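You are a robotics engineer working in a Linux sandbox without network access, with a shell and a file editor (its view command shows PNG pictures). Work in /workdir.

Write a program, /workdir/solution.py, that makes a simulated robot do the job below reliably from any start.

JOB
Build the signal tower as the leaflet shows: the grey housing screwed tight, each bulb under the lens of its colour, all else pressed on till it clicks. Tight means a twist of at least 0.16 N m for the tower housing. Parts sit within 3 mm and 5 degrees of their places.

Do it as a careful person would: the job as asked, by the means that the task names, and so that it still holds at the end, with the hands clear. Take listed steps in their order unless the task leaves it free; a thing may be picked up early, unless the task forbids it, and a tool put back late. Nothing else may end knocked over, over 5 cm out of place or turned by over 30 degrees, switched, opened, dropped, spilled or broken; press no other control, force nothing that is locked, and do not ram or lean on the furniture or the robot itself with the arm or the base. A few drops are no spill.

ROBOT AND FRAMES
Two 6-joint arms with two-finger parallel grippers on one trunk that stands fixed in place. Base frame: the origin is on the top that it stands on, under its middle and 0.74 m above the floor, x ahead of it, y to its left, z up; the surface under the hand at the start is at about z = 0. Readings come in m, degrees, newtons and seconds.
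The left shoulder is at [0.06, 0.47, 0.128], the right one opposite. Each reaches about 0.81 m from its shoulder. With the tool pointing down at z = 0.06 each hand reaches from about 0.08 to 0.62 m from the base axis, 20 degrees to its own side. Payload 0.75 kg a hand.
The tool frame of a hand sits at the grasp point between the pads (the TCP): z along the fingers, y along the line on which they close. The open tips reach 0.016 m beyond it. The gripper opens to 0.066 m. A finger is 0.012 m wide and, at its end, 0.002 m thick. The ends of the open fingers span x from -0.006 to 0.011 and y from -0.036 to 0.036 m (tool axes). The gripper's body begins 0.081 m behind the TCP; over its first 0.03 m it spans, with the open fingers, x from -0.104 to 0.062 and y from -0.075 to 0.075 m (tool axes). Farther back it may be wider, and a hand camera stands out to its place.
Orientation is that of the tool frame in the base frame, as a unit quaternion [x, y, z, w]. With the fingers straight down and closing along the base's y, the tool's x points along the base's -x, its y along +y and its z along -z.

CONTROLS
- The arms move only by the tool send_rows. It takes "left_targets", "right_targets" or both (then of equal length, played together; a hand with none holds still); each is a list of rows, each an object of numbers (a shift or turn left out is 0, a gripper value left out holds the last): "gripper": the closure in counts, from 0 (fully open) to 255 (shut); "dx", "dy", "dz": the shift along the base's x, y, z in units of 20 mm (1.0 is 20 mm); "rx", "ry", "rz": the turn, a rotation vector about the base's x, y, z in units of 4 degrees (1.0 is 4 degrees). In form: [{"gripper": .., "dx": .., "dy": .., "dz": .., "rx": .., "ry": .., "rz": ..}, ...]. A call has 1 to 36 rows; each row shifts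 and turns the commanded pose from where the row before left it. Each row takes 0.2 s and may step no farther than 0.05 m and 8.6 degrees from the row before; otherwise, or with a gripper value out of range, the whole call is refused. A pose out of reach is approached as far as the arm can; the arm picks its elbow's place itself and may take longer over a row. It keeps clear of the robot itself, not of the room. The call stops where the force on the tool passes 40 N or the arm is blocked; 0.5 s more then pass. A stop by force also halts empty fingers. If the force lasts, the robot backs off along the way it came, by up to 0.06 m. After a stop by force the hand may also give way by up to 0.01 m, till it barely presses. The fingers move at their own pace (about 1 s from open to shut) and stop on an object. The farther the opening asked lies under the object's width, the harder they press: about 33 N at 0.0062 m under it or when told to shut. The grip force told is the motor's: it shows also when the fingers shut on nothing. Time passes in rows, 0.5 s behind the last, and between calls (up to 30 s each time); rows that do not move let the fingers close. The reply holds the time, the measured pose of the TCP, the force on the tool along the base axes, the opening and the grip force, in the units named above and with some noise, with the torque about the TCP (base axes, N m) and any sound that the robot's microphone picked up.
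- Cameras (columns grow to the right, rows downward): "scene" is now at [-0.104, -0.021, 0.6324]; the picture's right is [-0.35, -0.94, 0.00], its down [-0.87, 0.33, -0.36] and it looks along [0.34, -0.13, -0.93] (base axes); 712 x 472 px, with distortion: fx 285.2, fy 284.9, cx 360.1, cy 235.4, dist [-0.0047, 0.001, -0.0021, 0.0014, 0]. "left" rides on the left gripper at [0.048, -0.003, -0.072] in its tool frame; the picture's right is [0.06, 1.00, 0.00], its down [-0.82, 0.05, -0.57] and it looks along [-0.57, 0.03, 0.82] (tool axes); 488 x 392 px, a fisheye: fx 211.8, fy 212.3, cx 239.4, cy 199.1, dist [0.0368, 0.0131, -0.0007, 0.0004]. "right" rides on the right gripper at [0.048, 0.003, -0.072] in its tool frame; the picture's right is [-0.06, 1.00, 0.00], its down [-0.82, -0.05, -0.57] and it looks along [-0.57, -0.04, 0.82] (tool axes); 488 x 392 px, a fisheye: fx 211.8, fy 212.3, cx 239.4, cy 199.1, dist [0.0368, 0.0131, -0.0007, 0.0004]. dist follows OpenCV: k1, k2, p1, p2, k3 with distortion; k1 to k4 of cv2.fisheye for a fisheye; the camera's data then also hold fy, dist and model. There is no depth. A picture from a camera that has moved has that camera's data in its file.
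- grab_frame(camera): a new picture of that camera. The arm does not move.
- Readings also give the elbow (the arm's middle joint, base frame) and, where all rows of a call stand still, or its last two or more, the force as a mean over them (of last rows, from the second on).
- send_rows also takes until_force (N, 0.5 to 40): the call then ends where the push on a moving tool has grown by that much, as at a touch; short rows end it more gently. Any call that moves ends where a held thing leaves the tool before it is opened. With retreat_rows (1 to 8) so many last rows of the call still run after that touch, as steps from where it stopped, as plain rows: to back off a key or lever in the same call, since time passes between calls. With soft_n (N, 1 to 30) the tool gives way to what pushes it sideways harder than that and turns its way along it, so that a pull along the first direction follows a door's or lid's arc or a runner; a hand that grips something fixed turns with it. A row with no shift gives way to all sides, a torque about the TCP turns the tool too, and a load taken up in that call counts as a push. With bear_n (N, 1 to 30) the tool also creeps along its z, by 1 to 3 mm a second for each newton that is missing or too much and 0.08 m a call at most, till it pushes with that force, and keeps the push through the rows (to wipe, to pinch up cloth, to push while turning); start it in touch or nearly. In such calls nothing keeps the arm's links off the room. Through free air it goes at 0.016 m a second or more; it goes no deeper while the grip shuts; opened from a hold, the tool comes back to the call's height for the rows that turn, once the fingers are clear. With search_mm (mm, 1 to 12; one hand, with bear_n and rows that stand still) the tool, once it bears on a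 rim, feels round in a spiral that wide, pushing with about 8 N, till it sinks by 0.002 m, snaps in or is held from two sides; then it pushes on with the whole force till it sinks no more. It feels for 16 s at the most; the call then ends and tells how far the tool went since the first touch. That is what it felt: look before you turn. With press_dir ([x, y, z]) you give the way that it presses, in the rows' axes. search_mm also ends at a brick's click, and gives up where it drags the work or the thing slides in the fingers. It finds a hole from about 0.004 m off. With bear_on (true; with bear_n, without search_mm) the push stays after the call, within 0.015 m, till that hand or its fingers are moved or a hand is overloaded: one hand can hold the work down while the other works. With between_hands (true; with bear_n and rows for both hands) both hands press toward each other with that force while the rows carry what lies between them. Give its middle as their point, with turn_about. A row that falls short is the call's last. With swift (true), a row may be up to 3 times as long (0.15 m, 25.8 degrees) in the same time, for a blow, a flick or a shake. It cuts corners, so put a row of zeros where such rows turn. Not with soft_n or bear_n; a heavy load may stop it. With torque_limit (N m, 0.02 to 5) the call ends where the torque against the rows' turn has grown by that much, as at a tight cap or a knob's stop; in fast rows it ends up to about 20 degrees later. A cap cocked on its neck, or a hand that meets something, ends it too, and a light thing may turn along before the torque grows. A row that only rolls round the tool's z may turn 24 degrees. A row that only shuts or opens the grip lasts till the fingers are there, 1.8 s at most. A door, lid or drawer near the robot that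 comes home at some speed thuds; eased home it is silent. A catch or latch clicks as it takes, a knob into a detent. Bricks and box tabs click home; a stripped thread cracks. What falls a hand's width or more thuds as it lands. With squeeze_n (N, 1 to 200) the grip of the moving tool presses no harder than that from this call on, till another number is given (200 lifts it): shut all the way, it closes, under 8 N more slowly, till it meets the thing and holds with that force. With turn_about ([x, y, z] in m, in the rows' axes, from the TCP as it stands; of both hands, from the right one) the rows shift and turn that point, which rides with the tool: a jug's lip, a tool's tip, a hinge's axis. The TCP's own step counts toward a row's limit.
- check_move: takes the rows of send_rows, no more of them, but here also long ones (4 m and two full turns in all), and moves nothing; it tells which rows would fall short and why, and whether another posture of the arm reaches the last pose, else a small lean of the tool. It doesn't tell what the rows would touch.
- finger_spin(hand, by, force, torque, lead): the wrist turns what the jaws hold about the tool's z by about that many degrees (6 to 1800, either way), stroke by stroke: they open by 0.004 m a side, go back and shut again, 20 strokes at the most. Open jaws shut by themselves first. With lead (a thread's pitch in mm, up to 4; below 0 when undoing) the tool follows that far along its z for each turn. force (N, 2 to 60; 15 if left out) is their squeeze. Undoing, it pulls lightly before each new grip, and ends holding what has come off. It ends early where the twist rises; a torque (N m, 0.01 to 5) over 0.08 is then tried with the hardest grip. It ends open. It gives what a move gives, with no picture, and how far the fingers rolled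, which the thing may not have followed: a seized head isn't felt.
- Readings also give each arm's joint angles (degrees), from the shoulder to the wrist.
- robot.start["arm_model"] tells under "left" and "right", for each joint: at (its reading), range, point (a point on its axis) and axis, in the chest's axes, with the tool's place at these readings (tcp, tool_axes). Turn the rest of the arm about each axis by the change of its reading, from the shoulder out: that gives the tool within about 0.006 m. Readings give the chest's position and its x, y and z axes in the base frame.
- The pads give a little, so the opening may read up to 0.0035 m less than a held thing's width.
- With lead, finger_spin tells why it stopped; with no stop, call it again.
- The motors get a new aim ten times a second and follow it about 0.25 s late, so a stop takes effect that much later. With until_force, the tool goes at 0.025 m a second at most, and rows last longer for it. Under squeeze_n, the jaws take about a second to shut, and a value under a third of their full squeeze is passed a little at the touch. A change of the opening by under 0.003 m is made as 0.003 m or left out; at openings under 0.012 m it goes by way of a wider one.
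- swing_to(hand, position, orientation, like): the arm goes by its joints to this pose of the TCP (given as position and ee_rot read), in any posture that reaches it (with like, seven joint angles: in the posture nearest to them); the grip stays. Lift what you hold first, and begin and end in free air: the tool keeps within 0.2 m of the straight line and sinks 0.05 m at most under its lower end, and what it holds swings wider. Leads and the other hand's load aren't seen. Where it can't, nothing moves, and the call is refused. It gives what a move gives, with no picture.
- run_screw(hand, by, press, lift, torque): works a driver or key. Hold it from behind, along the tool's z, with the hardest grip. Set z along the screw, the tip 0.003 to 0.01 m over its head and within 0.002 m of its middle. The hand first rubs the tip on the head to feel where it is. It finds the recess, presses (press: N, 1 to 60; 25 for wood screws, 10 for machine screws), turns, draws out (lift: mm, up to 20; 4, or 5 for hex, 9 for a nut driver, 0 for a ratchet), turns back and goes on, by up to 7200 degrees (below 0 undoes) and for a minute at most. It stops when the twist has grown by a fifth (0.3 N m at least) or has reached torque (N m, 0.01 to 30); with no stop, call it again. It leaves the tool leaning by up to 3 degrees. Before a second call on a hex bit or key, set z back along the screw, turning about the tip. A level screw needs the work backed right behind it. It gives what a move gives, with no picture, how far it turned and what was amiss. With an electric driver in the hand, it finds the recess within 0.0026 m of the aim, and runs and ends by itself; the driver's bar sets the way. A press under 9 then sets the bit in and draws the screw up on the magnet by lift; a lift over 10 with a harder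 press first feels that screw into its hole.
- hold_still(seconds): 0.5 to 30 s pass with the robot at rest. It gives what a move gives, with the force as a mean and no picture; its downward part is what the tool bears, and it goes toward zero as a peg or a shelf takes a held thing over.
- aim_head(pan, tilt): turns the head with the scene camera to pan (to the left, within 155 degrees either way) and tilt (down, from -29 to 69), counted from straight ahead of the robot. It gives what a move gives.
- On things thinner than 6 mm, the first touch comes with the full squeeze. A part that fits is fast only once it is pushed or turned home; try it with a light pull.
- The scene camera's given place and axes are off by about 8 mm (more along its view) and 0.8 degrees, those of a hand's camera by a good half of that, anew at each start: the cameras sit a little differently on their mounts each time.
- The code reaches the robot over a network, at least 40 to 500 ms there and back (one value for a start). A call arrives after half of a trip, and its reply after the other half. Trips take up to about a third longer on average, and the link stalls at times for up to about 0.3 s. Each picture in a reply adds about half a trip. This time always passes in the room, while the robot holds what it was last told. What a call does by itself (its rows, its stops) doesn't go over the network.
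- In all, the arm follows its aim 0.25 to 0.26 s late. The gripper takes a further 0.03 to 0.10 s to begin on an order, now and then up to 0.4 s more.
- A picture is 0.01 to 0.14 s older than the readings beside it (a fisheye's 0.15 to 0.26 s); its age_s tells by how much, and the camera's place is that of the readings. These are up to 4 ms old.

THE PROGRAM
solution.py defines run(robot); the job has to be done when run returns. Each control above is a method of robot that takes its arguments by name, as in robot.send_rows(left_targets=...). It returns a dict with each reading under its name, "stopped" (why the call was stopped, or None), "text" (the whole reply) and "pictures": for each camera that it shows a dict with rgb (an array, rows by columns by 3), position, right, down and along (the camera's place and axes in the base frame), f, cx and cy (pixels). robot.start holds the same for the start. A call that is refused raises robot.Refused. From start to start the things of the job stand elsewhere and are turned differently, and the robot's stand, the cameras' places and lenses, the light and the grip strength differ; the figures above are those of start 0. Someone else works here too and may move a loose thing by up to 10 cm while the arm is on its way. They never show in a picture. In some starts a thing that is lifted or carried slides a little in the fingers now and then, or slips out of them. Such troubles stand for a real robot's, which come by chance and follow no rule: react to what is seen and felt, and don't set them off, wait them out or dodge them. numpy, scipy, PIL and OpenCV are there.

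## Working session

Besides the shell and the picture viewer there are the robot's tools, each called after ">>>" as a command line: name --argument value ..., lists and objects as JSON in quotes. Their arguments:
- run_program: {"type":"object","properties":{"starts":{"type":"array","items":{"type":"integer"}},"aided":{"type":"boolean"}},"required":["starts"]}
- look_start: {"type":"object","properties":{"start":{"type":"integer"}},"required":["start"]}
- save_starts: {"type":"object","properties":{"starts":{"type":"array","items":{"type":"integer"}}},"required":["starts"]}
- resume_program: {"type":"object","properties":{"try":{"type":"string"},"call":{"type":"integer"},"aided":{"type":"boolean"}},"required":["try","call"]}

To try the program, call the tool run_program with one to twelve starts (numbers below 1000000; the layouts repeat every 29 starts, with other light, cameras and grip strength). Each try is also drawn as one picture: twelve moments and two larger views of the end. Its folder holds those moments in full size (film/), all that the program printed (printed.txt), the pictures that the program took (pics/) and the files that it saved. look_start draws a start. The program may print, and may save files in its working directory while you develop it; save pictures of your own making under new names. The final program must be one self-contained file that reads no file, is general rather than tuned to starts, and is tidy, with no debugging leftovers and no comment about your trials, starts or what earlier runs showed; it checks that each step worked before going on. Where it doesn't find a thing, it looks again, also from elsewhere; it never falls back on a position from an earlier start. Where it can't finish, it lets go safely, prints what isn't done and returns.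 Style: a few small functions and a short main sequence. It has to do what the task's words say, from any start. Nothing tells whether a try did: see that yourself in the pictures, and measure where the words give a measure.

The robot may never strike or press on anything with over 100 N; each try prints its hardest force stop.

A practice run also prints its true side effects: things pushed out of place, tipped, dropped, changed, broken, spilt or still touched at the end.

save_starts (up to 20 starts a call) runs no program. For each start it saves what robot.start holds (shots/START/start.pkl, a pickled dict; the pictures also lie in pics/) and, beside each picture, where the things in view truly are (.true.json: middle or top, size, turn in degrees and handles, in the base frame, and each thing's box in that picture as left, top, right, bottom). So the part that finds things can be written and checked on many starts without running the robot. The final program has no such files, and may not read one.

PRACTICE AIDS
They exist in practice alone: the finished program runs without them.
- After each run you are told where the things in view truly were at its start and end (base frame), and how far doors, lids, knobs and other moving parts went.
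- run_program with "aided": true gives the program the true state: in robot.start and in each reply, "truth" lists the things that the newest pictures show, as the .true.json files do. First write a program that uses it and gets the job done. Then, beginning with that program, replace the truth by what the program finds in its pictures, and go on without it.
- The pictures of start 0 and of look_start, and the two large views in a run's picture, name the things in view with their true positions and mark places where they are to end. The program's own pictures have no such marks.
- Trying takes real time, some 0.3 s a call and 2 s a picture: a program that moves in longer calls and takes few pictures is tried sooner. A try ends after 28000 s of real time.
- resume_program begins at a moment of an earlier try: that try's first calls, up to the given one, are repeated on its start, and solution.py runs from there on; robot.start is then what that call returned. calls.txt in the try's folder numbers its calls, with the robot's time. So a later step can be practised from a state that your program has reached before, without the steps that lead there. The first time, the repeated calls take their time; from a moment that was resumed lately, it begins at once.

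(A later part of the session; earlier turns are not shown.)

```bash
cd /workdir; cat src/e_survey.py src/f_plan.py
```

```text
# ---------------------------------------------------------------- finding things

Leaflet = namedtuple("Leaflet", "middle along back half_width")
KEY_COLOURS = {"base": ("black", "grey"), "housing": ("black", "grey"), "buzzer": ("black", "grey"),
               "cover": ("white", "ivory"), "yellow bulb": ("yellow", "brass", "wood")}


def largest_patch(mask, closing):
    mask = cv2.morphologyEx(mask, cv2.MORPH_CLOSE, np.ones((closing, closing), np.uint8))
    count, labels, stats, _ = cv2.connectedComponentsWithStats(mask)
    return labels == 1 + stats[1:, cv2.CC_STAT_AREA].argmax() if count > 1 else mask > 0


def find_leaflet(view):
    """The line on which the leaflet's lower edge stands, or None."""
    rows, columns = np.indices(view.hidden.shape)
    coarse = view.on_plane(np.c_[columns[::4, ::4].ravel(), rows[::4, ::4].ravel()], 0)
    ahead = ((coarse[:, 0] > 0.25) & (abs(coarse[:, 1]) < 0.8)).reshape(rows[::4, ::4].shape)
    patch = largest_patch(view.mask_of("white", "ivory") * ahead[rows // 4, columns // 4], 3)
    if patch.sum() < 1500:
        return None
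    used = np.flatnonzero(patch.any(0))
    foot = view.on_plane(np.c_[used, (rows * patch).max(0)[used]], 0)[:, :2]
    best = np.zeros(1, bool), None
    for angle in np.arange(-40, 40.1) * DEG:
        back = np.array([np.cos(angle), np.sin(angle)])
        near = abs((foot @ back)[:, None] - foot @ back) < 0.005
        best = max(best, (near[near.sum(1).argmax()], back), key=lambda b: b[0].sum())
    foot, back = foot[best[0]], best[1]
    along = np.array([-back[1], back[0]])
    ends = (foot @ along).min(), (foot @ along).max()
    middle = back * np.median(foot @ back) + along * np.mean(ends)
    return Leaflet(middle, along, back, 0.21 + max(0, 0.42 - np.ptp(ends)) / 2)


def leaflet_posts(leaflet):
    sideways = np.linspace(-1, 1, 13) * (leaflet.half_width - 0.02)
    return [[*(leaflet.middle + leaflet.along * s + leaflet.back * (0.035 + 0.5 * z)), 0.04, 0, z + 0.055]
            for s in sideways for z in np.arange(5) * 0.055]


def find_block(view):
    """Posts that fill the wooden block; none if it does not show."""
    mask = cv2.morphologyEx(view.mask_of("wood"), cv2.MORPH_OPEN, np.ones((3, 3), np.uint8))
    if len(rows):
        spots = view.on_plane(np.c_[columns, rows], 0.016)
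        mask[rows, columns] = (spots[:, 0] < 0.6) & (abs(spots[:, 1]) < 0.6)
    rows, columns = np.nonzero(largest_patch(mask, 5))
    if len(rows) < 150:
        return []
    spots = view.on_plane(np.c_[columns, rows], 0.016)[:, :2]
    along = np.linalg.eigh(np.cov(spots.T))[1][:, 1]
    return [[*(spots.mean(0) + along * s), 0.025, 0, 0.017] for s in np.linspace(-0.052, 0.052, 5)]


def robot_posts():
    """The mast, which leans back, and the arms' feet."""
    posts = [[0, 0, 0.046, 0, 0.02], [0, 0, 0.04, 0, 0.12]]
    posts += [[-0.3 * (z - 0.1), 0, 0.032, z, z + 0.06] for z in np.arange(0.1, 0.6, 0.06)]
    for x, y, _ in SHOULDERS.values():
        posts += [[x, y, 0.108, 0, 0.02], [x, y, 0.085, 0, 0.17], [x - 0.13, y, 0.07, 0, 0.08]]
    return posts


def rest_poses(name, spot, fallen):
    """How a part may rest over a spot on the table."""
    if name == "base":
        return [standing(spot).moved(0, UP * a) for a in np.arange(0, 120, 20) * DEG]
    sides = [lying(name, spot, a) for a in np.arange(0, 360, 24) * DEG]
    if is_bulb(name):
        return sides
    return [standing(spot)] + ([upside_down(name, spot)] + sides) * fallen


def likely_pixels(view, name, tile):
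    """A grid over the patches that have the part's colour and about its size."""
    def opened(mask, width):
        size = max(1, int(width * view.focal[0] / view.pose.p[2]))
        return cv2.morphologyEx(mask, cv2.MORPH_OPEN, np.ones((size, size), np.uint8))
    mask = view.mask_of(*KEY_COLOURS.get(name, name.split()[:1]))
    least, most = (0.004, 0.016) if name == "base" or is_bulb(name) else (0.008, 0.075)
    mask = cv2.dilate(opened(mask - opened(mask, most + 0.01 * is_bulb(name)), least), np.ones((tile, tile)))
    pixels = grid(np.arange(0, mask.shape[1], tile), np.arange(0, mask.shape[0], tile))
    return pixels[mask[pixels[:, 1], pixels[:, 0]] > 0]


def hunt(view, name, others, leaflet, fallen=False, around=None):
    """The best score and pose of a part on the table, anywhere in the view or around a place."""
    tile = 10 if is_bulb(name) else 20
    pixels = likely_pixels(view, name, tile)
    if not len(pixels):
        return 0, None
    height = 0.008 if name == "base" else min(height_of(name) / 2, radius_of(name))
    spots = view.on_plane(pixels, height)
    free = (spots[:, 0] > -0.2) & (spots[:, 0] < 0.68) & (abs(spots[:, 1]) < 0.7)
    if around is not None:
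        free &= apart(spots.T, around) < 0.14
    if leaflet:
        offset = spots[:, :2] - leaflet.middle
        free &= (offset @ leaflet.back < 0) | (abs(offset @ leaflet.along) > leaflet.half_width + 0.15)
    taken = [(middle_of(n, p), radius_of(n)) for n, p in others]
    for place, radius in taken + [(post, post[2]) for post in robot_posts() if post[3] == 0]:
        free &= apart(spots.T, place) > radius
    trials = [search(view, name, pose, tile / 2 + 1 + 4 * (name == "base"))
              for spot in spots[free] for pose in rest_poses(name, spot, fallen)]
    best = 0, None
    for score, pose in sorted(trials, key=lambda trial: -trial[0])[:8]:
        score, pose = search(view, name, on_table(view, name, pose), 2, others)
        if score > best[0] and all(apart(middle_of(name, pose), place) > radius + radius_of(name) / 2
                                   for place, radius in taken):
            score *= min(1, colour_match(view, outline(view, name, pose, others)[0]) / 0.7)
            best = max(best, (score, on_table(view, name, pose)), key=lambda trial: trial[0])
    return best


def on_table(view, name, pose):
    """Slides a part along the line of sight till it rests on the table."""
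    middle = middle_of(name, pose)
    height = height_of(name) / 2 if abs(pose.axis[2]) > 0.7 else radius_of(name)
    return pose.moved(view.on_plane(view.project(middle), height)[0] - middle)


# ---------------------------------------------------------------- planning

FINGER_TIP = np.array([[8, 0, 16.2], [-1.5, 0, 15.5]]) * MM
GRIP_HEIGHTS = {"housing": 0.028, "lens": 0.025, "buzzer": 0.015, "cover": 0.0095, "bulb": 0.019}
SLANTS = np.array([0, 15, -15, 30, -30, 45, -45, 52, -52, 58, -58, 70, -70, 90, -90, 128, -128, 180])
AZIMUTHS = turns(np.arange(0, 360, 15)[:, None] * DEG * UP)
HOVER = 0.075

Option = namedtuple("Option", "cost tool")
Plan = namedtuple("Plan", "cost hand slant take leave stage")


def kind_of(name):
    return name.split()[-1]


def opening_for(name):
    return min(OPEN, 2 * radius_of(name) + 0.024)


def grip_pose(name, slant):
    """A part in the tool frame, its axis slanted from the fingers by so many degrees."""
    R = turn([0, np.pi - slant * DEG, 0])
    middle = GRIP * [0.2, 1, 1] if name == "housing" and slant == 0 else GRIP
    return Pose(middle - R[:, 2] * GRIP_HEIGHTS[kind_of(name)], R)


def off_table(tool):
    """Raises a tool pose till the fingertips clear the table."""
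    return tool.moved(UP * max(0, 0.0015 - (tool @ FINGER_TIP)[:, 2].min()))


def part_post(name, pose):
    middle, upright = middle_of(name, pose), abs(pose.axis[2]) > 0.9
    radius = radius_of(name) if upright else np.hypot(radius_of(name), height_of(name) / 2)
    if name == "base":
        return [*middle[:2], 0.03, 0, height_of(name)]
    return [*middle[:2], radius, 0, middle[2] + (height_of(name) / 2 if upright else radius_of(name))]


def lift_over_seat(name):
    """How far over its seat a part is clear of the tower, and of a bulb on it."""
    return 0.052 if kind_of(name) == "lens" else 0.03


def look_shift(name, R, slant):
    """From the seat to where the camera sees the tower past the part in the hand."""
    back = -unit(R[..., 0] * [1, 1, 0]) * np.clip(0.055 + 0.0009 * np.asarray(slant), 0.01, 0.055)[..., None]
    return back + UP * lift_over_seat(name)


def clearance(hand, angles, posts, opening, load=()):
    centres, radii = arm_balls(hand, angles, opening, load)
    low, high = centres.min((0, 1)) - 0.1, centres.max((0, 1)) + 0.1
    near = (posts[:, :2] + posts[:, 2:3] > low[:2]).all(1) & (posts[:, :2] - posts[:, 2:3] < high[:2]).all(1)
    over_table = (centres[..., 2] - radii)[:, radii > 0.012].min(1)
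    return np.minimum(gap_to(posts[near], centres, radii), over_table + 0.01)


def awkwardness(hand, tools, shifts, posts, opening):
    """A cost for each tool pose with its shifted stations; infinite where one is out of bounds."""
    angles = np.array([angles_for(hand, Pose(tools.p + shift, tools.R)) for shift in shifts])
    room = joint_room(angles).min(0)
    usable = (room > 0) & (np.ptp(angles, axis=0).max(-1) < 70 * DEG)
    gap = np.zeros(len(room))
    if usable.any():
        gaps = clearance(hand, angles[:, usable].reshape(-1, 6), posts, opening)
        gap[usable] = gaps.reshape(len(shifts), -1).min(0)
    cost = 3 * np.clip(1 - gap / 0.03, 0, 1) ** 2 + np.clip(1 - room / (15 * DEG), 0, 1) ** 2
    cost += 0.1 * abs(angles[0][:, [3, 5]]).sum(-1)
    return np.where(usable & (gap > 0.003), cost, np.inf), angles[0]


def options(hand, name, pose, posts, on_tower=False, near=None):
    """For each slant, the best tool pose in which this hand holds the part at pose."""
    grips = [grip_pose(name, slant).inv for slant in SLANTS]
    R = np.concatenate([pose.R @ AZIMUTHS @ grip.R for grip in grips])
    p = np.concatenate([pose.p + pose.R @ AZIMUTHS @ grip.p for grip in grips])
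    fit = (R[:, 2, 2] < -0.5) & (abs(R[:, 2, 1]) < 0.1)
    tools, slants = Pose(p[fit], R[fit]), np.repeat(SLANTS, len(AZIMUTHS))[fit]
    if not fit.any():
        return {}
    shifts = [0, UP * HOVER]
    if on_tower:
        shifts = [0, UP * lift_over_seat(name), look_shift(name, tools.R, slants)]
    cost, angles = awkwardness(hand, tools, shifts, posts, opening_for(name))
    cost += 0.6 * (1 - tools.R[:, 2, 2] ** 2)
    if near is not None:
        cost += 0.1 * abs(angles - near).max(-1)
    order = [k for k in np.argsort(-cost) if np.isfinite(cost[k])]
    return {slants[k]: Option(cost[k], Pose(tools.p[k], tools.R[k])) for k in order}


def screw_sector(hand, tool, posts):
    """The widest range of the last joint in which the hand turns freely at this pose."""
    angles = np.tile(angles_for(hand, tool), (67, 1))
    angles[:, 5] = np.linspace(-165, 165, 67) * DEG
    free = (clearance(hand, angles, posts, OPEN) > 0.006) & (joint_room(angles) > 0)
    edges = np.flatnonzero(np.diff(np.r_[0, free, 0])).reshape(-1, 2)
    first, last = max(edges, key=np.ptp, default=(0, 1))
    return angles[first], angles[last - 1]


def screw_options(hand, seat, posts):
    """The housing is held straight, at the start of the longest stroke."""
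    first, last = screw_sector(hand, seat @ grip_pose("housing", 0).inv, posts)
    tool, stroke = chain(hand, first)[0], last[5] - first[5]
    shifts = [0, UP * lift_over_seat("housing")]
    cost = awkwardness(hand, Pose([tool.p], [tool.R]), shifts, posts, OPEN)[0][0]
    if stroke < 40 * DEG or not np.isfinite(cost):
        return {}
    return {0: Option(min(cost, 1) + 2 * max(0, np.pi / stroke - 1), tool)}


def best_pair(takes, leaves, stage=None):
    """The cheapest hand and slant that serve at both ends; each is a dict of options by hand."""
    plans = [Plan(take.cost + leaves[hand][slant].cost, hand, slant, take.tool, leaves[hand][slant].tool, stage)
             for hand in takes for slant, take in takes[hand].items() if slant in leaves[hand]]
    return min(plans, key=lambda plan: plan.cost, default=Plan(np.inf, *[None] * 5))


def free_spots(posts, count):
    """Spots well apart from each other and from all things, where a part may be put down."""
    spots = grid(np.arange(0.14, 0.43, 0.02), np.arange(-0.34, 0.35, 0.02), [0.01])
    gaps = gap_to(posts, spots[:, None], 0)
    merit = np.minimum(gaps, 0.11) - 0.1 * abs(spots[:, 1])
    chosen = []
    for k in np.argsort(-merit):
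        if gaps[k] > 0.05 and all(apart(spots[k], spot) > 0.07 for spot in chosen):
            chosen.append(spots[k])
    return chosen[:count]


def plan_move(name, pose, seat, posts, off_tower, angles):
    """How to bring a part to its seat: at once, or by way of a better pose on the table."""
    takes = {hand: options(hand, name, pose, posts[hand], near=angles[hand]) for hand in posts}
    seats = {hand: screw_options(hand, seat, off_tower[hand]) if name == "housing"
             else options(hand, name, seat, off_tower[hand], True) for hand in posts}
    best = best_pair(takes, seats)
    for spot in free_spots(posts["left"], 10):
        stages = [standing(spot)]
        if is_bulb(name) or pose.axis[2] < -0.7:
            stages = [lying(name, spot, heading) for heading in np.arange(0, 360, 30) * DEG]
        for stage in stages:
            if best.cost < 3.2:
                return best
            there = {hand: options(hand, name, stage, posts[hand]) for hand in posts}
            first = best_pair(takes, there, stage)
            cost = first.cost + best_pair(there, seats).cost + 1.5
            best = min(best, first._replace(cost=cost), key=lambda plan: plan.cost)
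    return best


def between(corners, step):
    legs = [np.linspace(a, b, int(abs(b - a).max() / step) + 2) for a, b in zip(corners, corners[1:])]
    return np.vstack(legs)


def route(hand, start, goal, posts, opening, load):
    """Corners of a clear way through the joints' space, or None."""
    def clear(corners):
        path = between(corners, 4 * DEG)
        from_ends = abs(path[:, None] - [start, goal]).max(-1)
        needed = np.minimum(0.026, (at_ends - 0.004 + 0.03 * from_ends).min(-1))
        return (clearance(hand, path, posts, opening, load) > needed).all()

    at_ends = clearance(hand, np.array([start, goal]), posts, opening, load)
    if clear([start, goal]):
        return [start, goal]
    random, ways = np.random.default_rng(0), []
    for size in np.linspace(0.3, 1.8, 500):
        shares = np.sort(random.uniform(-0.2, 1.2, (2, 1)), axis=0).clip(0, 1)
        detour = (random.normal(size=(2, 6)) * [8, 6, 12, 10, 12, 10] - [0, 16, 0, 0, 0, 0]) * DEG * size
        vias = np.clip(start + shares * (goal - start) + detour, *JOINT_LIMITS)
        if clear([vias[0], vias[0]]) and clear([vias[1], vias[1]]) and clear([start, *vias, goal]):
            ways.append([start, *vias, goal])
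            if len(ways) == 3:
                break
    return min(ways, key=lambda way: len(between(way, DEG)), default=None)


def viewpoints(hand, target, posts, count):
    """Tool poses, unlike each other, from which the hand's camera sees target."""
    R = np.concatenate([AZIMUTHS @ turn([0, np.pi + lean * DEG, 0]) for lean in (-35, -15, 5, 25)])
    tools = Pose(target - R @ [0.02, 0, 0.16], R)
    cost, angles = awkwardness(hand, tools, [0, UP * -0.03], posts, OPEN)
    chosen = []
    while len(chosen) < count and np.isfinite(cost.min()):
        best = cost.argmin()
        chosen.append(Pose(tools.p[best], R[best]))
        cost += 2 * np.exp(-np.linalg.norm(angles - angles[best], axis=1) ** 2)
    return chosen
```

```bash
cd /workdir; cat src/g_arm.py src/h_bench.py src/i_job.py
```

```text
# ---------------------------------------------------------------- moving an arm

ROW_KEYS = ("dx", "dy", "dz", "rx", "ry", "rz")
ROW_UNITS = np.array([0.02] * 3 + [4 * DEG] * 3)
LAG_DOUBT = np.diag([0.25 * DEG, 0.2 * DEG]) ** 2


def rows_for(step, most=8.4 * DEG):
    count = int(max(np.linalg.norm(step[:3]) / 0.048, np.linalg.norm(step[3:]) / most)) + 1
    return [dict(zip(ROW_KEYS, (step / count / ROW_UNITS).tolist())) for _ in range(count)]


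def paced(hand, path, stride):
    """Joint angles along a fine path, a row apart, closer together at both ends."""
    tools = chain(hand, path)[0]
    turned = Rotation.from_matrix(tools.R[1:] @ np.swapaxes(tools.R[:-1], 1, 2)).magnitude()
    rows = np.maximum(np.linalg.norm(np.diff(tools.p, axis=0), axis=1) / stride, turned / (7.8 * DEG))
    rows = np.r_[0, np.cumsum(rows + 1e-9)]
    marks = [rows[-1]]
    if rows[-1] > 1.2:
        marks = [*np.linspace(0.5, rows[-1] - 0.6, int(rows[-1] - 1.1) + 2), rows[-1] - 0.15, rows[-1]]
    elif rows[-1] > 0.15:
        marks = [0.75 * rows[-1], rows[-1]]
    return np.array([np.interp(marks, rows, joint) for joint in path.T]).T


class Arm:
    """Drives one arm to true poses, making up for the map's joint errors, its sag and friction."""

    def __init__(self, robot, world, hand):
        self.robot, self.world, self.hand, self.reply = robot, world, hand, robot.start
        self.trim, self.doubt = np.zeros((6, 2)), np.tile(LAG_DOUBT, (6, 1, 1))
        self.sounds = ""
        self.resync()

    def reading(self, name):
        return np.array(self.reply[f"{self.hand}_{name}"])

    @property
    def tool(self):
        return self.world.tool(self.hand)

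    @property
    def angles(self):
        return angles_for(self.hand, self.tool)

    @property
    def opening(self):
        return float(self.reading("gripper_width"))

    def resync(self):
        angles = self.world.angles[self.hand]
        self.command = chain(self.hand, angles + joint_lag(self.hand, angles)[0])[0]

    def send(self, rows, **options):
        """Plays rows; gives why they were stopped, if they were."""
        for first in range(0, len(rows), 36):
            self.reply = self.robot.send_rows(**{self.hand + "_targets": rows[first:first + 36]}, **options)
            self.world.angles[self.hand] = angles_for(self.hand, tool_reading(self.reply, self.hand))
            self.sounds += self.reply["text"]
            if self.reply["stopped"]:
                self.resync()
                return self.reply["stopped"]
        return None

    def rows_to(self, aims, most=8.4 * DEG):
        """Rows that carry the command through the given joint aims."""
        rows = []
        for aim in aims:
            pose = chain(self.hand, self.world.reading_for(self.hand, chain(self.hand, aim)[0]))[0]
            rows += rows_for(self.command.step_to(pose), most)
            self.command = pose
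        return rows

    def aim(self, angles, way=0):
        """The aim that brings the joints to these angles, each moving that way (-1 to 1)."""
        sag, friction = joint_lag(self.hand, angles)
        return angles + sag + self.trim[:, 0] + way * (friction + self.trim[:, 1])

    def learn_lag(self, travel, way, short):
        """A small Kalman filter for each joint corrects its sag and friction for this posture."""
        kept = np.exp(-0.02 - np.linalg.norm(travel))
        self.doubt = kept ** 2 * self.doubt + (1 - kept ** 2) * LAG_DOUBT
        for joint in np.flatnonzero(abs(way) == 1):
            slope = np.array([1, way[joint]])
            spread = self.doubt[joint] @ slope
            gain = spread / (slope @ spread + ((0.03 + 0.25 * (1 - kept)) * DEG) ** 2)
            self.trim[joint] = np.clip(self.trim[joint] + gain * short[joint], -0.6 * DEG, 0.6 * DEG)
            self.doubt[joint] -= np.outer(gain, spread)

    def line_to(self, tool):
        poses = [self.tool.toward(tool, share) for share in np.linspace(0, 1, 12)]
        return angles_for(self.hand, Pose([pose.p for pose in poses], [pose.R for pose in poses]))

    def aims_along(self, paths, stride):
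        steps = np.vstack([self.angles, *(paced(self.hand, path, stride) for path in paths)])
        ways = np.clip(np.diff(steps, axis=0) / (0.01 * DEG), -1, 1)
        return [self.aim(angles, way) for angles, way in zip(steps[1:], ways)], ways[-1]

    def follow(self, paths, opening=None, stride=0.034):
        """Moves along paths in free air and leaves the joints at ease."""
        start, goal = self.angles, paths[-1][-1]
        aims, way = self.aims_along(paths, stride)
        rows = self.rows_to([*aims, aims[-1], self.aim(goal)])
        if opening is not None:
            rows[0]["gripper"] = 255 * (1 - opening / OPEN)
        stopped = self.send(rows)
        short = goal - self.angles
        if stopped or abs(short).max() > 2.5 * DEG:
            self.resync()
            raise Trouble(stopped or f"the {self.hand} arm fell short")
        if abs(self.reading("wrist_force")[2]) < 6:
            self.learn_lag(goal - start, way, short)

    def move(self, tool, opening=None):
        self.follow([self.line_to(tool)], opening, 0.02)

    def settle(self, tool, within=0.6 * MM):
        for _ in range(4):
            miss = self.tool.step_to(tool)
            if np.linalg.norm(miss[:3]) < within and np.linalg.norm(miss[3:]) < 0.6 * DEG:
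                return
            self.move(tool)

    def rise(self, height, opening=None):
        self.move(self.tool.moved(UP * height), opening)

    def grip(self, opening, squeeze=200):
        return self.send([{"gripper": 255 * (1 - opening / OPEN)}], squeeze_n=squeeze)

    def roll_rows(self, angle, most=23 * DEG):
        step = np.r_[0, 0, 0, self.command.axis * angle]
        self.command = self.command.moved(0, step[3:])
        return rows_for(step, most)

    def relax(self):
        self.send(self.rows_to([self.aim(self.angles)]))


# ---------------------------------------------------------------- the robot at its bench

PARK = np.array([0, -25, 110, 0, 95, 0]) * DEG
SEARCH_ORDER = ["green lens", "yellow lens", "red lens", "housing", "buzzer", "cover", "base",
                "green bulb", "yellow bulb", "red bulb"]
HEAD_AIMS = [(0, 65), (50, 65), (-50, 65)]


class Bench:
    """The two arms, the cameras, and what they have found out about the table."""

    def __init__(self, robot):
        self.robot, self.world = robot, Map(robot.start)
        self.arms = {hand: Arm(robot, self.world, hand) for hand in SHOULDERS}
        self.tower, self.block = ["base"], []
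        self.leaflet = find_leaflet(self.world.view("scene", robot.start["pictures"]["scene"]))

    def other(self, arm):
        return next(other for other in self.arms.values() if other is not arm)

    def held_by(self, arm):
        return [name for name, holder in self.world.holder.items() if holder == arm.hand]

    def posts(self, arm, *but):
        """All that this arm has to keep clear of, with the other arm parked."""
        posts = robot_posts() + self.block + (leaflet_posts(self.leaflet) if self.leaflet else [])
        posts += [part_post(name, pose) for name, pose in self.world.parts(*but, *self.held_by(arm))]
        centres, radii = arm_balls(self.other(arm).hand, PARK)
        return np.array(posts + [[x, y, r, z - r, z + r] for (x, y, z), r in zip(centres[0], radii)])

    def go(self, arm, goal, opening=None):
        load = [[*middle_of(name, self.world.local(name)), 1.1 * radius_of(name) + 0.005]
                for name in self.held_by(arm)]
        corners = route(arm.hand, arm.angles, goal, self.posts(arm), max(arm.opening, opening or 0), load)
        if corners is None:
            raise Trouble(f"there is no clear way for the {arm.hand} arm")
        arm.follow([np.linspace(a, b, 40) for a, b in zip(corners, corners[1:])], opening)

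    def park(self, *arms):
        for arm in arms:
            if abs(arm.angles - PARK).max() > 8 * DEG:
                self.go(arm, PARK)

    def travel(self, arm, tool, opening=None):
        self.park(self.other(arm))
        self.go(arm, angles_for(arm.hand, tool), opening)

    def look(self, arm=None):
        """Takes a picture with a hand's or the head's camera; gives how well each part matches."""
        camera = arm.hand if arm else "scene"
        picture = self.robot.grab_frame(camera=camera)["pictures"][camera]
        self.view = self.world.view(camera, picture, arm.opening if arm else OPEN)
        for name in self.held_by(arm) if arm else []:
            self.slip = self.world.follow_slip(self.view, name, 8)
        return self.world.observe(camera, self.view, bool(arm) and arm.opening > OPEN - 0.0005)

    def pick_out(self, name, fallen=False):
        """Hunts for a part in the newest picture, and puts it on the map."""
        score, pose = hunt(self.view, name, self.world.parts(name), self.leaflet, fallen)
        if score > 0.6:
            turnable = name == "base" or abs(pose.axis[2]) < 0.7
            self.world.put(name, pose, flat_spread(0.03, 0.3 * turnable))
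        return score > 0.6

    def look_over_table(self, names, fallen=False):
        """Looks for parts with the head's camera; gives those that it does not show."""
        seen = self.look()
        missing = [name for name in names if seen.get(name, 0) < 0.6 and not self.pick_out(name, fallen)]
        self.world.observe("scene", self.view)
        return missing

    def find(self, names, fallen=False):
        """Finds parts on the table, with the head first and then with the hands."""
        self.park(*self.arms.values())
        for pan, tilt in HEAD_AIMS:
            self.robot.aim_head(pan=pan, tilt=tilt)
            names = self.look_over_table(names, fallen)
            if pan == 0:
                self.leaflet = find_leaflet(self.view) or self.leaflet
                self.block = find_block(self.view) or self.block
            if not names:
                return
        for arm in self.arms.values():
            side = np.sign(SHOULDERS[arm.hand][1])
            for x, y in [(0.3, 0.3), (0.3, 0.05), (0.1, 0.2), (0.35, 0.5)]:
                for tool in viewpoints(arm.hand, np.array([x, y * side, 0.05]), self.posts(arm), 1):
                    self.travel(arm, tool, OPEN)
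                    self.look(arm)
                    names = [name for name in names if not self.pick_out(name, fallen)]
                if not names:
                    return
        raise Trouble(f"the {names[0]} is nowhere to be seen")

    def survey(self):
        """Finds all parts and calibrates both arms on them."""
        for hand in self.arms:
            self.world.find_mount(hand, self.robot.start["pictures"][hand])
        self.find(SEARCH_ORDER)
        for arm in self.arms.values():
            places = np.array([pose.p for _, pose in self.world.parts()])
            own = places[np.argsort(apart(places.T, SHOULDERS[arm.hand]))[:5]]
            for target, count in ((own.mean(0), 2), (self.world.pose("base").p, 2)):
                for tool in viewpoints(arm.hand, target, self.posts(arm), count):
                    self.travel(arm, tool, OPEN)
                    self.look(arm)
        self.find(SEARCH_ORDER)

    def seat(self, name):
        return Pose([*self.world.pose("base").p[:2], SEATS[name]])

    def plan(self, name):
        arms = self.arms.items()
        plan = plan_move(name, self.world.pose(name), self.seat(name),
                         {hand: self.posts(arm, name) for hand, arm in arms},
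                         {hand: self.posts(arm, name, *self.tower) for hand, arm in arms},
                         {hand: arm.angles for hand, arm in arms})
        if plan.hand is None:
            raise Trouble(f"no hand can get at the {name}")
        return plan


# ---------------------------------------------------------------- handling the parts

# The height of each part's foot in the finished tower, in the order of the leaflet.
SEATS = {"housing": 0.022, "green bulb": 0.0603, "green lens": 0.062, "yellow bulb": 0.1003,
         "yellow lens": 0.102, "red bulb": 0.1403, "red lens": 0.142, "buzzer": 0.182, "cover": 0.208}
GRASP_SPREAD = [0.7 * MM, 0.3 * MM, 0.7 * MM, 0.7 * DEG, 1.5 * DEG, 0.7 * DEG]
ENGAGEMENT = 0.0075
THREAD, PITCH, TIGHT = 0.007, 0.00175, 0.45


def spot(bench, arm, name, spread):
    """Looks at a part on the table, which has to be about where it was."""
    world = bench.world
    before = world.pose(name)
    world.loosen(name, flat_spread(spread, 30 * spread * (abs(before.axis[2]) < 0.7)))
    if bench.look(arm).get(name, 0) < 0.65:
        if not bench.pick_out(name, fallen=True):
            world.forget(name)
        world.observe(arm.hand, bench.view)
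        raise Trouble(f"the {name} is not where it was")


def between_pads(held):
    """Closing jaws centre a part and square it to their faces."""
    axis = unit(held.axis * [1, 0, 1])
    return Pose(held.p * [1, 0, 1], turn(np.cross(held.axis, axis)) @ held.R)


def check_hold(bench, arm, name):
    """Sees how the part sits in the fingers now."""
    if abs(arm.opening - 2 * radius_of(name)) > 0.006 or bench.look(arm).get(name, 0) < 0.5:
        raise Trouble(f"the {name} is not in the fingers as it should be")


def fetch(bench, name, plan):
    arm, world = bench.arms[plan.hand], bench.world
    grasp = world.pose(name).inv @ plan.take
    bench.travel(arm, plan.take.moved(UP * HOVER), opening_for(name))
    for height, spread, within in ((0.012, 0.005, 0.003), (0, 0.001, 0.0007)):
        spot(bench, arm, name, spread)
        take = off_table(world.pose(name) @ grasp)
        if apart(arm.tool.p, take.p) > 0.006 and height:
            arm.move(take.moved(UP * HOVER))
        arm.settle(take.moved(UP * height), within)
    spot(bench, arm, name, 0.0003)
    held = between_pads(arm.tool.inv @ world.pose(name))
    arm.grip(0)
    world.put(name, held, np.zeros(6), arm.hand)
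    world.loosen(name, GRASP_SPREAD, GRIP)
    arm.rise(HOVER)
    check_hold(bench, arm, name)


def tool_for(bench, name, place, like):
    """The tool pose, turned about like another, that puts the held part at place."""
    held = bench.world.local(name)
    axis = like.R @ held.axis
    R = turn(unit(np.cross(axis, place.axis)) * np.arccos(min(1, axis @ place.axis))) @ like.R
    return Pose(place.p - R @ held.p, R)


def let_go(bench, arm, name):
    pose = bench.world.pose(name)
    arm.grip(opening_for(name))
    bench.world.put(name, pose, [0.002] * 3 + [2 * DEG] * 3)


def set_down(bench, name, plan):
    arm = bench.arms[plan.hand]
    bench.travel(arm, plan.leave.moved(UP * HOVER))
    check_hold(bench, arm, name)
    arm.settle(tool_for(bench, name, plan.stage, plan.leave).moved(UP * 0.012), 0.003)
    check_hold(bench, arm, name)
    arm.settle(off_table(tool_for(bench, name, plan.stage, plan.leave)), 0.001)
    let_go(bench, arm, name)
    bench.world.put(name, plan.stage, flat_spread(0.003, 0.1 * is_bulb(name)))
    arm.rise(HOVER)
    spot(bench, arm, name, 0.003)


def line_up(bench, name, plan):
    """Brings the held part to just over its seat."""
    def over_seat(shift):
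        return tool_for(bench, name, bench.seat(name), plan.leave).moved(shift)

    arm = bench.arms[plan.hand]
    bench.travel(arm, over_seat(look_shift(name, plan.leave.R, plan.slant) + UP * 0.03))
    arm.move(over_seat(look_shift(name, plan.leave.R, plan.slant)))
    check_hold(bench, arm, name)
    arm.move(over_seat(UP * lift_over_seat(name)))
    arm.settle(over_seat(UP * (ENGAGEMENT + 0.005)), 0.002)
    bench.look(arm)
    arm.settle(over_seat(UP * (ENGAGEMENT + 0.002)), 0.0004)
    return over_seat(0)


def mount(bench, arm, name):
    """Opens the hand, backs off, and checks that the part stands in its place on the tower."""
    let_go(bench, arm, name)
    bench.world.put_on_base(name, SEATS[name], [0.001, 0.001, 0.003, DEG, DEG, 0])
    arm.rise(0.06)
    bench.tower.append(name)
    bench.look(arm)


def twist_of(arm):
    return arm.reading("torque")[2]


def tighten(arm):
    """Turns on in small steps with the full grip; gives whether the housing came tight."""
    arm.grip(0)
    for _ in range(10):
        arm.send(arm.roll_rows(4 * DEG))
        if twist_of(arm) > TIGHT:
            return True
    return False


def screw_on(bench, arm, tool):
    """Runs the housing down its thread, stroke by stroke; tool is the hand's pose at the seat."""
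    first, last = screw_sector(arm.hand, tool, bench.posts(arm, *bench.tower))
    aims, _ = arm.aims_along([arm.line_to(tool.moved(UP * (THREAD - 0.0025)))], 0.003)
    arm.send(arm.rows_to(aims))
    turned = 0
    while turned < 1.6 * THREAD / PITCH * 2 * np.pi:
        before = arm.angles[5]
        arm.grip(0, 14)
        stopped = arm.send(arm.roll_rows(last[5] - before), torque_limit=0.25)
        turned += arm.angles[5] - before
        snug = stopped or twist_of(arm) > 0.25
        back = max(first[5], arm.angles[5] - 45 * DEG) if snug else first[5]
        arm.send([{"gripper": 0}] + arm.roll_rows(back - arm.angles[5]))
        height = max(0, THREAD - PITCH * (turned + last[5] - first[5]) / (2 * np.pi))
        goal = angles_for(arm.hand, tool.moved(UP * height))
        arm.move(chain(arm.hand, np.r_[goal[:5], back])[0])
        if snug and tighten(arm):
            return turned
    raise Trouble("the housing does not come tight")
```

```bash
cd /workdir; cat dev/tail.py dev/x2.py dev/show.py dev/t_plan.py dev/t_lag.py dev/replay.py dev/load.py
```

```text
# ================================================================ DEV TAIL
import pickle, os, time, sys, traceback
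np.set_printoptions(precision=1, suppress=True, linewidth=200)
_out = None
def say(*a):
    global _out
    _out = _out or open('out.txt', 'w')
    print(*a, file=_out, flush=True)
def tname(n): return 'tower ' + n if n in ('housing', 'buzzer', 'cover') else n
def freeze(o):
    if isinstance(o, Pose): return ('__P', o.p.copy(), o.R.copy())
    if isinstance(o, Leaflet): return ('__L', *o)
    if isinstance(o, Plan): return ('__N', *map(freeze, o))
    if isinstance(o, dict): return {k: freeze(v) for k, v in o.items() if k not in ('robot', 'view', 'world', 'arms', 'pictures')}
    if isinstance(o, np.ndarray): return o.copy()
    if isinstance(o, list): return list(o)
    return o
def thaw(o):
    if isinstance(o, tuple) and o and isinstance(o[0], str):
        if o[0] == '__P': return Pose(*o[1:])
        if o[0] == '__L': return Leaflet(*o[1:])
        if o[0] == '__N': return Plan(*map(thaw, o[1:]))
    if isinstance(o, dict): return {k: thaw(v) for k, v in o.items()}
    return o
class Spy:
    def __init__(s, robot):
        s.r, s.start, s.Refused, s.n, s.t, s.truth = robot, robot.start, robot.Refused, 0, 0, {}
    def __getattr__(s, name):
        def call(**kw):
            r = getattr(s.r, name)(**kw); s.n += 1; s.t = r.get('time_s', s.t); s.last = r
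            if r.get('truth'):
                tr = r['truth']; tr = tr['things'] if isinstance(tr, dict) else tr
                s.truth = {t['name']: t for t in tr}
            extra = [l for l in r['text'].splitlines() if any(w in l.lower() for w in ('sound', 'click', 'thud', 'crack', 'heard', 'micro', 'felt', 'search', 'sank'))]
            if name == 'send_rows':
                h = 'left' if 'left_targets' in kw else 'right'
                opt = {k: v for k, v in kw.items() if 'targets' not in k and v != 200}
                say(f"  #{s.n} t{s.t:.0f} {h[0]} {len(kw[h + '_targets'])}r {sys._getframe(3).f_code.co_name}", opt or '', 'F', np.array(r[h + '_wrist_force']), 'Tz %.2f' % r[h + '_torque'][2], 'w %.1f' % (r[h + '_gripper_width'] * 1e3), r['stopped'] or '', *extra)
            elif extra: say('  #', s.n, name, *extra)
            return r
        return call
def state_of(b):
    return dict(bench=freeze(vars(b)), world=freeze(vars(b.world)), arms={h: freeze(vars(a)) for h, a in b.arms.items()}, n=b.robot.n)
def checkpoint(b, tag, **more):
    pickle.dump(dict(state_of(b), more=freeze(more)), open(f'ck_{tag}.pkl'.replace(' ', '_'), 'wb'))
    say(f'== checkpoint {tag} call {b.robot.n} t {b.robot.t:.0f} real {time.time() - _t0:.0f}')
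def restore(robot, path):
    d = thaw(pickle.load(open(path, 'rb')))
    b = Bench.__new__(Bench); vars(b).update(d['bench']); b.robot = robot; robot.n = d['n']
    b.world = Map.__new__(Map); vars(b.world).update(d['world']); b.arms = {}
    for h, v in d['arms'].items():
        a = b.arms[h] = Arm.__new__(Arm); vars(a).update(v); a.robot, a.world = robot, b.world
    return b, d['more']
_look = Bench.look
def look(self, arm=None):
    before = state_of(self); c0 = time.process_time()
    seen = _look(self, arm); w = self.world; cam = arm.hand if arm else 'scene'
    pickle.dump(dict(before, camera=cam, picture=self.robot.last['pictures'][cam], after=freeze(vars(w)), truth=self.robot.truth), open(f'look_{self.robot.n:03d}.pkl', 'wb'))
    def short(n): return ''.join(x[0] for x in n.split()) if ' ' in n else n[:3]
    def err(n):
        t = self.robot.truth.get(tname(n))
        if not t or n not in w.holder or not (w.holder[n] or n == FOCUS[0] or n == self.tower[-1]): return ''
        p = w.pose(n); return str((middle_of(n, p) - t['centre']) * 1e3) + 'tilt %.1f/%.1f' % (np.arccos(min(1, p.axis[2])) / DEG, t.get('tilt', -1))
    say(f"  #{self.robot.n} LOOK {cam} {time.process_time() - c0:.1f}s", *(f'{short(n)}:{s:.2f}{err(n)}' for n, s in seen.items()),
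        *(f'| held {short(n)} {(w.local(n) @ (UP * GRIP_HEIGHTS[kind_of(n)])) * 1e3} sl {np.arctan2(w.local(n).axis[0], -w.local(n).axis[2]) / DEG:.1f} y {w.local(n).axis[1] / DEG:.1f} slip {self.slip[0]:.2f} {(self.slip[1] or 0) * 1e3:.1f}' for n in (self.held_by(arm) if arm else [])))
    return seen
Bench.look = look
MOVES = []
_send = Arm.send
def send(self, rows, **k):
    q0, cmd = self.world.angles[self.hand].copy(), angles_for(self.hand, self.command)
    r = _send(self, rows, **k)
    MOVES.append(dict(n=self.robot.n, who=sys._getframe(1).f_code.co_name, hand=self.hand, q0=q0, cmd=cmd, q=self.world.angles[self.hand].copy(), err=self.world.joint_error(self.hand), F=self.reading('wrist_force'), T=self.reading('torque'), stopped=r, rows=len(rows), w=self.opening, pulse=getattr(self, '_pulse', None)))
    self._pulse = None
    pickle.dump(MOVES, open('moves.pkl', 'wb'))
    return r
Arm.send = send
_along = Arm.aims_along
def aims_along(self, paths, stride):
    aims, way = _along(self, paths, stride); self._pulse = (self.world.reading_for(self.hand, chain(self.hand, aims[-1])[0]), way, self.world.reading_for(self.hand, chain(self.hand, paths[-1][-1])[0]))
    return aims, way
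Arm.aims_along = aims_along
_follow = Arm.follow
def follow(self, paths, *a, **k):
    try: _follow(self, paths, *a, **k)
    finally:
        g = paths[-1][-1]; m = chain(self.hand, g)[0].step_to(self.tool)
        say('      miss', m[:3] * 1e3, 'dq', np.round((self.angles - g) / DEG * 100).astype(int), 'q', np.round(g / DEG).astype(int))
Arm.follow = follow
_plan = Bench.plan
def plan(self, name):
    FOCUS[0] = name; c0 = time.process_time(); p = _plan(self, name)
    say(f'PLAN {name} at', self.world.pose(name).p * 1e3, p.hand, p.slant, 'cost %.1f' % p.cost, p.stage and p.stage.p * 1e3, f'{time.process_time() - c0:.1f}s'); return p
Bench.plan = plan
FOCUS = [None]; _t0 = time.time()
def show_map(b):
    for h in b.arms: say(h, 'joint err', b.world.joint_error(h) / DEG, 'mount', b.world.state[b.world.slots[h]][:3] * 1e3, 'foot', b.world.state[b.world.slots[h + ' foot']] * 1e3, 'flange', b.world.state[b.world.slots[h + ' flange']][:3] * 1e3)
    say('base', b.world.pose('base').p * 1e3, 'leaflet', b.leaflet and b.leaflet.middle * 1e3)
def push_test(bench, name, plan, seat_tool):
    arm = bench.arms[plan.hand]
    def at(): say('   at', seat_tool.step_to(arm.tool)[:3] * 1e3, seat_tool.step_to(arm.tool)[3:] / DEG)
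    arm.sounds = ''
    aims, way = arm.aims_along([arm.line_to(seat_tool)], 0.004)
    arm.send(arm.rows_to(aims)); at()
    for k in range(8):
        if 'lick' in arm.sounds: break
        arm.command = arm.command.moved(-UP * 0.002)
        st = arm.send([{'dz': -0.1}]); at()
        if st or arm.reading('wrist_force')[2] > 32: break
        if arm.reading('wrist_force')[2] > 12 and seat_tool.step_to(arm.tool)[2] > 0.0045: break
    if 'lick' not in arm.sounds:
        bench.look(arm); arm.relax()
        arm.send([{}] * 3, bear_n=25, search_mm=5, press_dir=[0, 0, -1]); arm.resync(); at()
    say(arm.reply['text'][-700:] if name in ('green bulb', 'green lens') else '')
    bench.look(arm)
    arm.relax()

def do_part(b, name):
    for attempt in range(4):
        p = b.plan(name)
        try:
            fetch(b, name, p)
        except Trouble as e:
            say('TROUBLE', e); arm = b.arms[p.hand]
            if b.held_by(arm): raise
            arm.rise(0.05)
            if name not in b.world.holder: b.find([name], True)
            continue
        if p.stage:
            set_down(b, name, p); continue
        st = line_up(b, name, p); checkpoint(b, name, plan=p, st=st)
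        arm = b.arms[p.hand]
        if name == 'housing': say('turned', screw_on(b, arm, st) / DEG); arm.relax()
        else: push_test(b, name, p, st)
        mount(b, arm, name); checkpoint(b, name + ' done')
        return

def run(robot):
    b = Bench(Spy(robot))
    b.survey(); show_map(b); checkpoint(b, 'survey')
    for name in list(SEATS)[:3]:
        do_part(b, name)
    show_map(b)
import sys; sys.path.insert(0,'/workdir/dev'); from load import *; from mont import mont
import numpy as np,cv2
src=''.join(open(f).read() for f in sorted(glob.glob('/workdir/src/[a-z]_*.py')))+open('/workdir/dev/tail.py').read()
open('/tmp/_all.py','w').write(src); exec(compile(src,'/tmp/_all.py','exec'))
np.set_printoptions(precision=2)
class R0: n=0
def get(run,k):
    path=glob.glob(f'/workdir/runs/{run}*')[0]+f'/look_{k:03d}.pkl'; d=pickle.load(open(path,'rb')); d['more']={}
    pickle.dump(d,open('/tmp/_d.pkl','wb')); b,_=restore(R0(),'/tmp/_d.pkl'); cam=d['camera']
    op=b.arms[cam].opening if cam!='scene' else OPEN
    v=b.world.view(cam,d['picture'],op) if 'left foot' in b.world.slots else None
    return b,v,cam,d
def pic(run,k,focus=None,size=420,redo=True):
    b,v,cam,d=get(run,k); w=b.world
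    if redo: print(k,{n:round(float(s),2) for n,s in w.observe(cam,v).items()})
    E=[w.edges_of(cam,v,n) for n in (focus or w.holder) if n in w.holder]; E=[e for e in E if len(e.points)]
    im=draw(v,E,size=size) if focus and E else draw(v,E,sc=size/392)
    cv2.putText(im,str(k),(3,14),0,0.5,(0,255,255),1); return im
if __name__=='__main__':
    a=sys.argv; focus=a[3].split(',') if len(a)>3 and a[3] else None
    mont([pic(a[1],k,focus,int(a[5]) if len(a)>5 else 420) for k in eval(a[2])],int(a[4]) if len(a)>4 else 3)
import sys; sys.path.insert(0,'dev'); from load import *
import numpy as np,time,os
g=load('[a-f]_*.py'); globals().update(g)
ORDER=["green lens","yellow lens","red lens","housing","buzzer","cover","base","green bulb","yellow bulb","red bulb"]
def tname(n): return 'tower '+n if n in('housing','buzzer','cover') else n
def layout(s):
    st=pickle.load(open(f'shots/{s}/start.pkl','rb')); m=Map(st); v=m.view('scene',st['pictures']['scene']); T={}
    for c in ('left','right','scene'): T.update({t['name']:t for t in json.load(open(f'shots/{s}/pics/000_{c}.true.json'))['things']})
    L=find_leaflet(v); found=[]
    for n in ORDER:
        sc,p=hunt(v,n,found,L)
        if sc>0.6: found.append((n,p))
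    F=dict(found); off=np.median([T[tname(n)]['centre'][:2]-middle_of(n,p)[:2] for n,p in found if tname(n) in T],axis=0)
    P={'base':standing(F['base'].p[:2]+off)}
    for n in ORDER:
        if tname(n) in T:
            t=T[tname(n)]
            P[n]=lying(n,t['centre'],bearing(F[n].axis) if n in F else 0) if is_bulb(n) else standing(t['centre'])
    t=T.get('signal tower leaflet'); fixed=robot_posts()+[[b[0]+off[0],b[1]+off[1],*b[2:]] for b in find_block(v)]
    if t:
        a=(t['yaw']+90)*DEG; back=np.array([np.cos(a),np.sin(a)]); fixed+=leaflet_posts(Leaflet(np.array(t['centre'][:2])-back*0.096,np.array([-back[1],back[0]]),back,0.21))
    return {n:(p.p,p.R) for n,p in P.items()},fixed
if not os.path.exists('dev/layouts.pkl'): pickle.dump([layout(s) for s in range(29)],open('dev/layouts.pkl','wb'))
LAY=pickle.load(open('dev/layouts.pkl','rb'))
SEATS={"housing":22,"green bulb":60.3,"green lens":62,"yellow bulb":100.3,"yellow lens":102,"red bulb":140.3,"red lens":142,"buzzer":182,"cover":208}
PARK=np.array([0,-25,110,0,95,0])*DEG
for s in eval(sys.argv[1]):
    P,fixed=LAY[s]; P={n:Pose(*v) for n,v in P.items()}; tower=['base']; out=[]; t0=time.time()
    fixed=robot_posts()+fixed[17:]
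    for n,z in SEATS.items():
        seat=Pose([*P['base'].p[:2],z*MM])
        for k in range(3):
            if n not in P: out.append(n+' ?'); break
            posts=np.array(fixed+[part_post(a,p) for a,p in P.items() if a!=n]); off=np.array(fixed+[part_post(a,p) for a,p in P.items() if a!=n and a not in tower])
            pl=plan_move(n,P[n],seat,{h:posts for h in SHOULDERS},{h:off for h in SHOULDERS},{h:PARK for h in SHOULDERS})
            if not np.isfinite(pl.cost): out.append('**%s FAIL**'%n); break
            out.append('%s%d%s%s'%(pl.hand[0],pl.slant,'(%.0f)'%pl.cost if pl.cost>3.2 and not pl.stage else '','>' if pl.stage else ''))
            if not pl.stage: break
            P[n]=pl.stage
        P[n]=seat; tower.append(n)
    print(s,np.round(P['base'].p[:2],2),' '.join(out).replace('> ','>'),'%.0fs'%(time.time()-t0))
import sys; sys.path.insert(0,'/workdir/dev'); from show import *
np.set_printoptions(precision=2)
for run in sys.argv[1:]:
    M=pickle.load(open(glob.glob(f'runs/{run}*/moves.pkl')[0],'rb'))
    for m in M:
        if m['who']=='follow' and m['n']>44:
            aim,way,goal=m['pulse']; d=chain(m['hand'],goal)[0].step_to(chain(m['hand'],m['q'])[0])
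            print(m['n'],m['hand'][0],m['rows'],'go',np.round((goal-m['q0'])/DEG,1),'lag',np.round((aim-m['q'])/DEG*100).astype(int),'miss',np.round((m['q']-goal)/DEG*100).astype(int),'%.1f'%(np.linalg.norm(d[:3])*1e3))
import sys,os; sys.path.insert(0,'/workdir/dev'); from show import *
import show
_k=float(os.environ.get('K',1))
for _n in SHAPES:
    if is_bulb(_n): SHAPES[_n]=[so._replace(radius=so.radius*_k,low=17+(so.low-17)*_k,high=17+(so.high-17)*_k) for so in SHAPES[_n]]
def fresh(folder,r):
    st={'pictures':{}}
    for h in SHOULDERS:
        st[h+'_position']=[0.3,SHOULDERS[h][1],0.2]; st[h+'_ee_rot']=[0,1,0,0]; cam=tool_reading(st,h)@r.rest[h]
        st['pictures'][h]=dict(position=cam.p,right=cam.R[:,0],down=cam.R[:,1],along=cam.R[:,2])
    w=Map(st)
    for h in SHOULDERS:
        w.state[w.slots[h]]=r.state[r.slots[h]]; w.cover[w.slots[h],w.slots[h]]=r.cover[r.slots[h],r.slots[h]]
    return w
def replay(run,verbose=True,upto=9999,hook=None):
    folder=glob.glob(f'/workdir/runs/{run}*')[0]; files=sorted(glob.glob(folder+'/look_*.pkl')); w=None; truth={}; rows=[]; prev=None
    for f in files:
        k=int(f[-7:-4])
        if k>upto: break
        b,v,cam,d=get(run,k); r=b.world
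        if w is None:
            w=fresh(folder,r)
        for n,h in r.holder.items():
            if n not in w.holder or (h is None and w.holder[n] is None and n not in b.tower and prev and n in prev['rest'] and np.abs(prev['rest'][n].p-r.rest[n].p).max()>1e-9):
                w.put(n,r.local(n),flat_spread(0.03,0.3*(n=='base' or is_bulb(n))))
            elif h and not w.holder[n]:
                held=between_pads(w.tool(h).inv@w.pose(n)); w.put(n,held,np.zeros(6),h); w.loosen(n,GRASP_SPREAD,GRIP)
            elif w.holder[n] and not h:
                if n in b.tower: w.put_on_base(n,SEATS[n],MOUNT_SPREAD if 'MOUNT_SPREAD' in globals() else [0.001,0.001,0.003,DEG,DEG,0])
                else: w.put(n,r.local(n),flat_spread(0.01,0.1*is_bulb(n)))
            elif h: pass
            elif n not in b.tower and prev and np.trace(r.cover[r.slots[n],r.slots[n]])>np.trace(prev['cover'][r.slots[n],r.slots[n]])+1e-9:
                sp=np.sqrt(np.clip(np.diag(r.cover-prev['cover'])[r.slots[n]],0,1)); w.loosen(n,sp)
        prev=thaw(d['after'])
        op=b.arms[cam].opening if cam!='scene' else OPEN
        v=w.view(cam,d['picture'],op); slip=''
        for n,h in list(w.holder.items()):
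            if h==cam: s=w.follow_slip(v,n,8); slip=' held %s sl %.1f slip %.2f %.1f'%((w.local(n)@(UP*GRIP_HEIGHTS[kind_of(n)]))*1e3,np.arctan2(w.local(n).axis[0], -w.local(n).axis[2]) / DEG,s[0],(s[1] or 0)*1e3)
        sc=w.observe(cam,v,cam!='scene' and op>OPEN-0.0005); truth.update(d['truth'])
        if hook: hook(k,w,v,cam,sc,b,d)
        T={n:np.array(truth[tname(n)]['centre']) for n in w.holder if tname(n) in truth}
        E={n:middle_of(n,w.pose(n))-T[n]+UP*(0.0004 if not is_bulb(n) else 0) for n in T}
        loose=[n for n in T if not w.holder[n] and n not in b.tower and not is_bulb(n)]
        if len(loose)>=3:
            X=np.array([T[n][0]+1j*T[n][1] for n in loose]); Y=np.array([E[n][0]+1j*E[n][1] for n in loose]); c=np.linalg.lstsq(np.c_[np.ones(len(X)),X],Y,rcond=None)[0]
        bt=np.round((w.pose('base').p[:2]-[0.02,0])/0.05)*0.05+[0.02,0] if 'base' in w.holder else None
        for n in T:
            if w.holder[n]==cam or (n==b.tower[-1] and n in sc and n!='base' and cam!='scene'):
                near=apart(T[n],bt)<0.08; e=E[n].copy()
                e[:2]-=(w.pose('base').p[:2]-bt) if near else [(c[0]+c[1]*(T[n][0]+1j*T[n][1])).real,(c[0]+c[1]*(T[n][0]+1j*T[n][1])).imag]
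                rows.append((k,n,near,e,bool(w.holder[n])))
                if verbose: print(k,cam[0],n,'%.2f'%sc.get(n,0),'N' if near else ' ',np.round(e*1e3,1),'tilt %.1f/%s'%(np.arccos(min(1,w.pose(n).axis[2]))/DEG,truth[tname(n)].get('tilt')),'scale %.2f'%(c[1].real*100),slip if w.holder[n] else '')
    print(run,'scale %.2f rot %.2f'%(c[1].real*100,c[1].imag/DEG),'off %.1f %.1f'%(c[0].real*1e3,c[0].imag*1e3))
    return rows
if __name__=='__main__':
    for run in sys.argv[1:]: replay(run)
import glob,sys,pickle,json
def load(pattern='[a-z]_*.py'):
    src=''.join(open(f).read() for f in sorted(glob.glob('/workdir/src/'+pattern)))
    open('/tmp/_all.py','w').write(src); g={}; exec(compile(src,'/tmp/_all.py','exec'),g); return g
def draw(view,edges_list,size=None,sc=2,box=None):
    import cv2,numpy as np
    im=(255*np.clip(view.image[:,:,::-1]*.62,0,1)**.8).astype('uint8')
    im[view.hidden>0]=im[view.hidden>0]//2+np.array([60,0,0],'uint8')
    if size:
        uv=np.vstack([e.pixels for e in edges_list]); c=(uv.max(0)+uv.min(0))/2; sc=size/((uv.max(0)-uv.min(0)).max()*1.25)
        M=np.array([[sc,0,size/2-c[0]*sc],[0,sc,size/2-c[1]*sc]]); out=(size,size)
    else:
        box=box or (0,0,im.shape[1],im.shape[0]); M=np.array([[sc,0,-box[0]*sc],[0,sc,-box[1]*sc]],float); out=(int((box[2]-box[0])*sc),int((box[3]-box[1])*sc))
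    im=cv2.warpAffine(im,M,out,flags=cv2.INTER_CUBIC)
    for e in edges_list:
        for u in e.pixels@M[:,:2].T+M[:,2]: cv2.circle(im,(int(round(u[0])),int(round(u[1]))),1,(255,0,255),-1)
    return im
```

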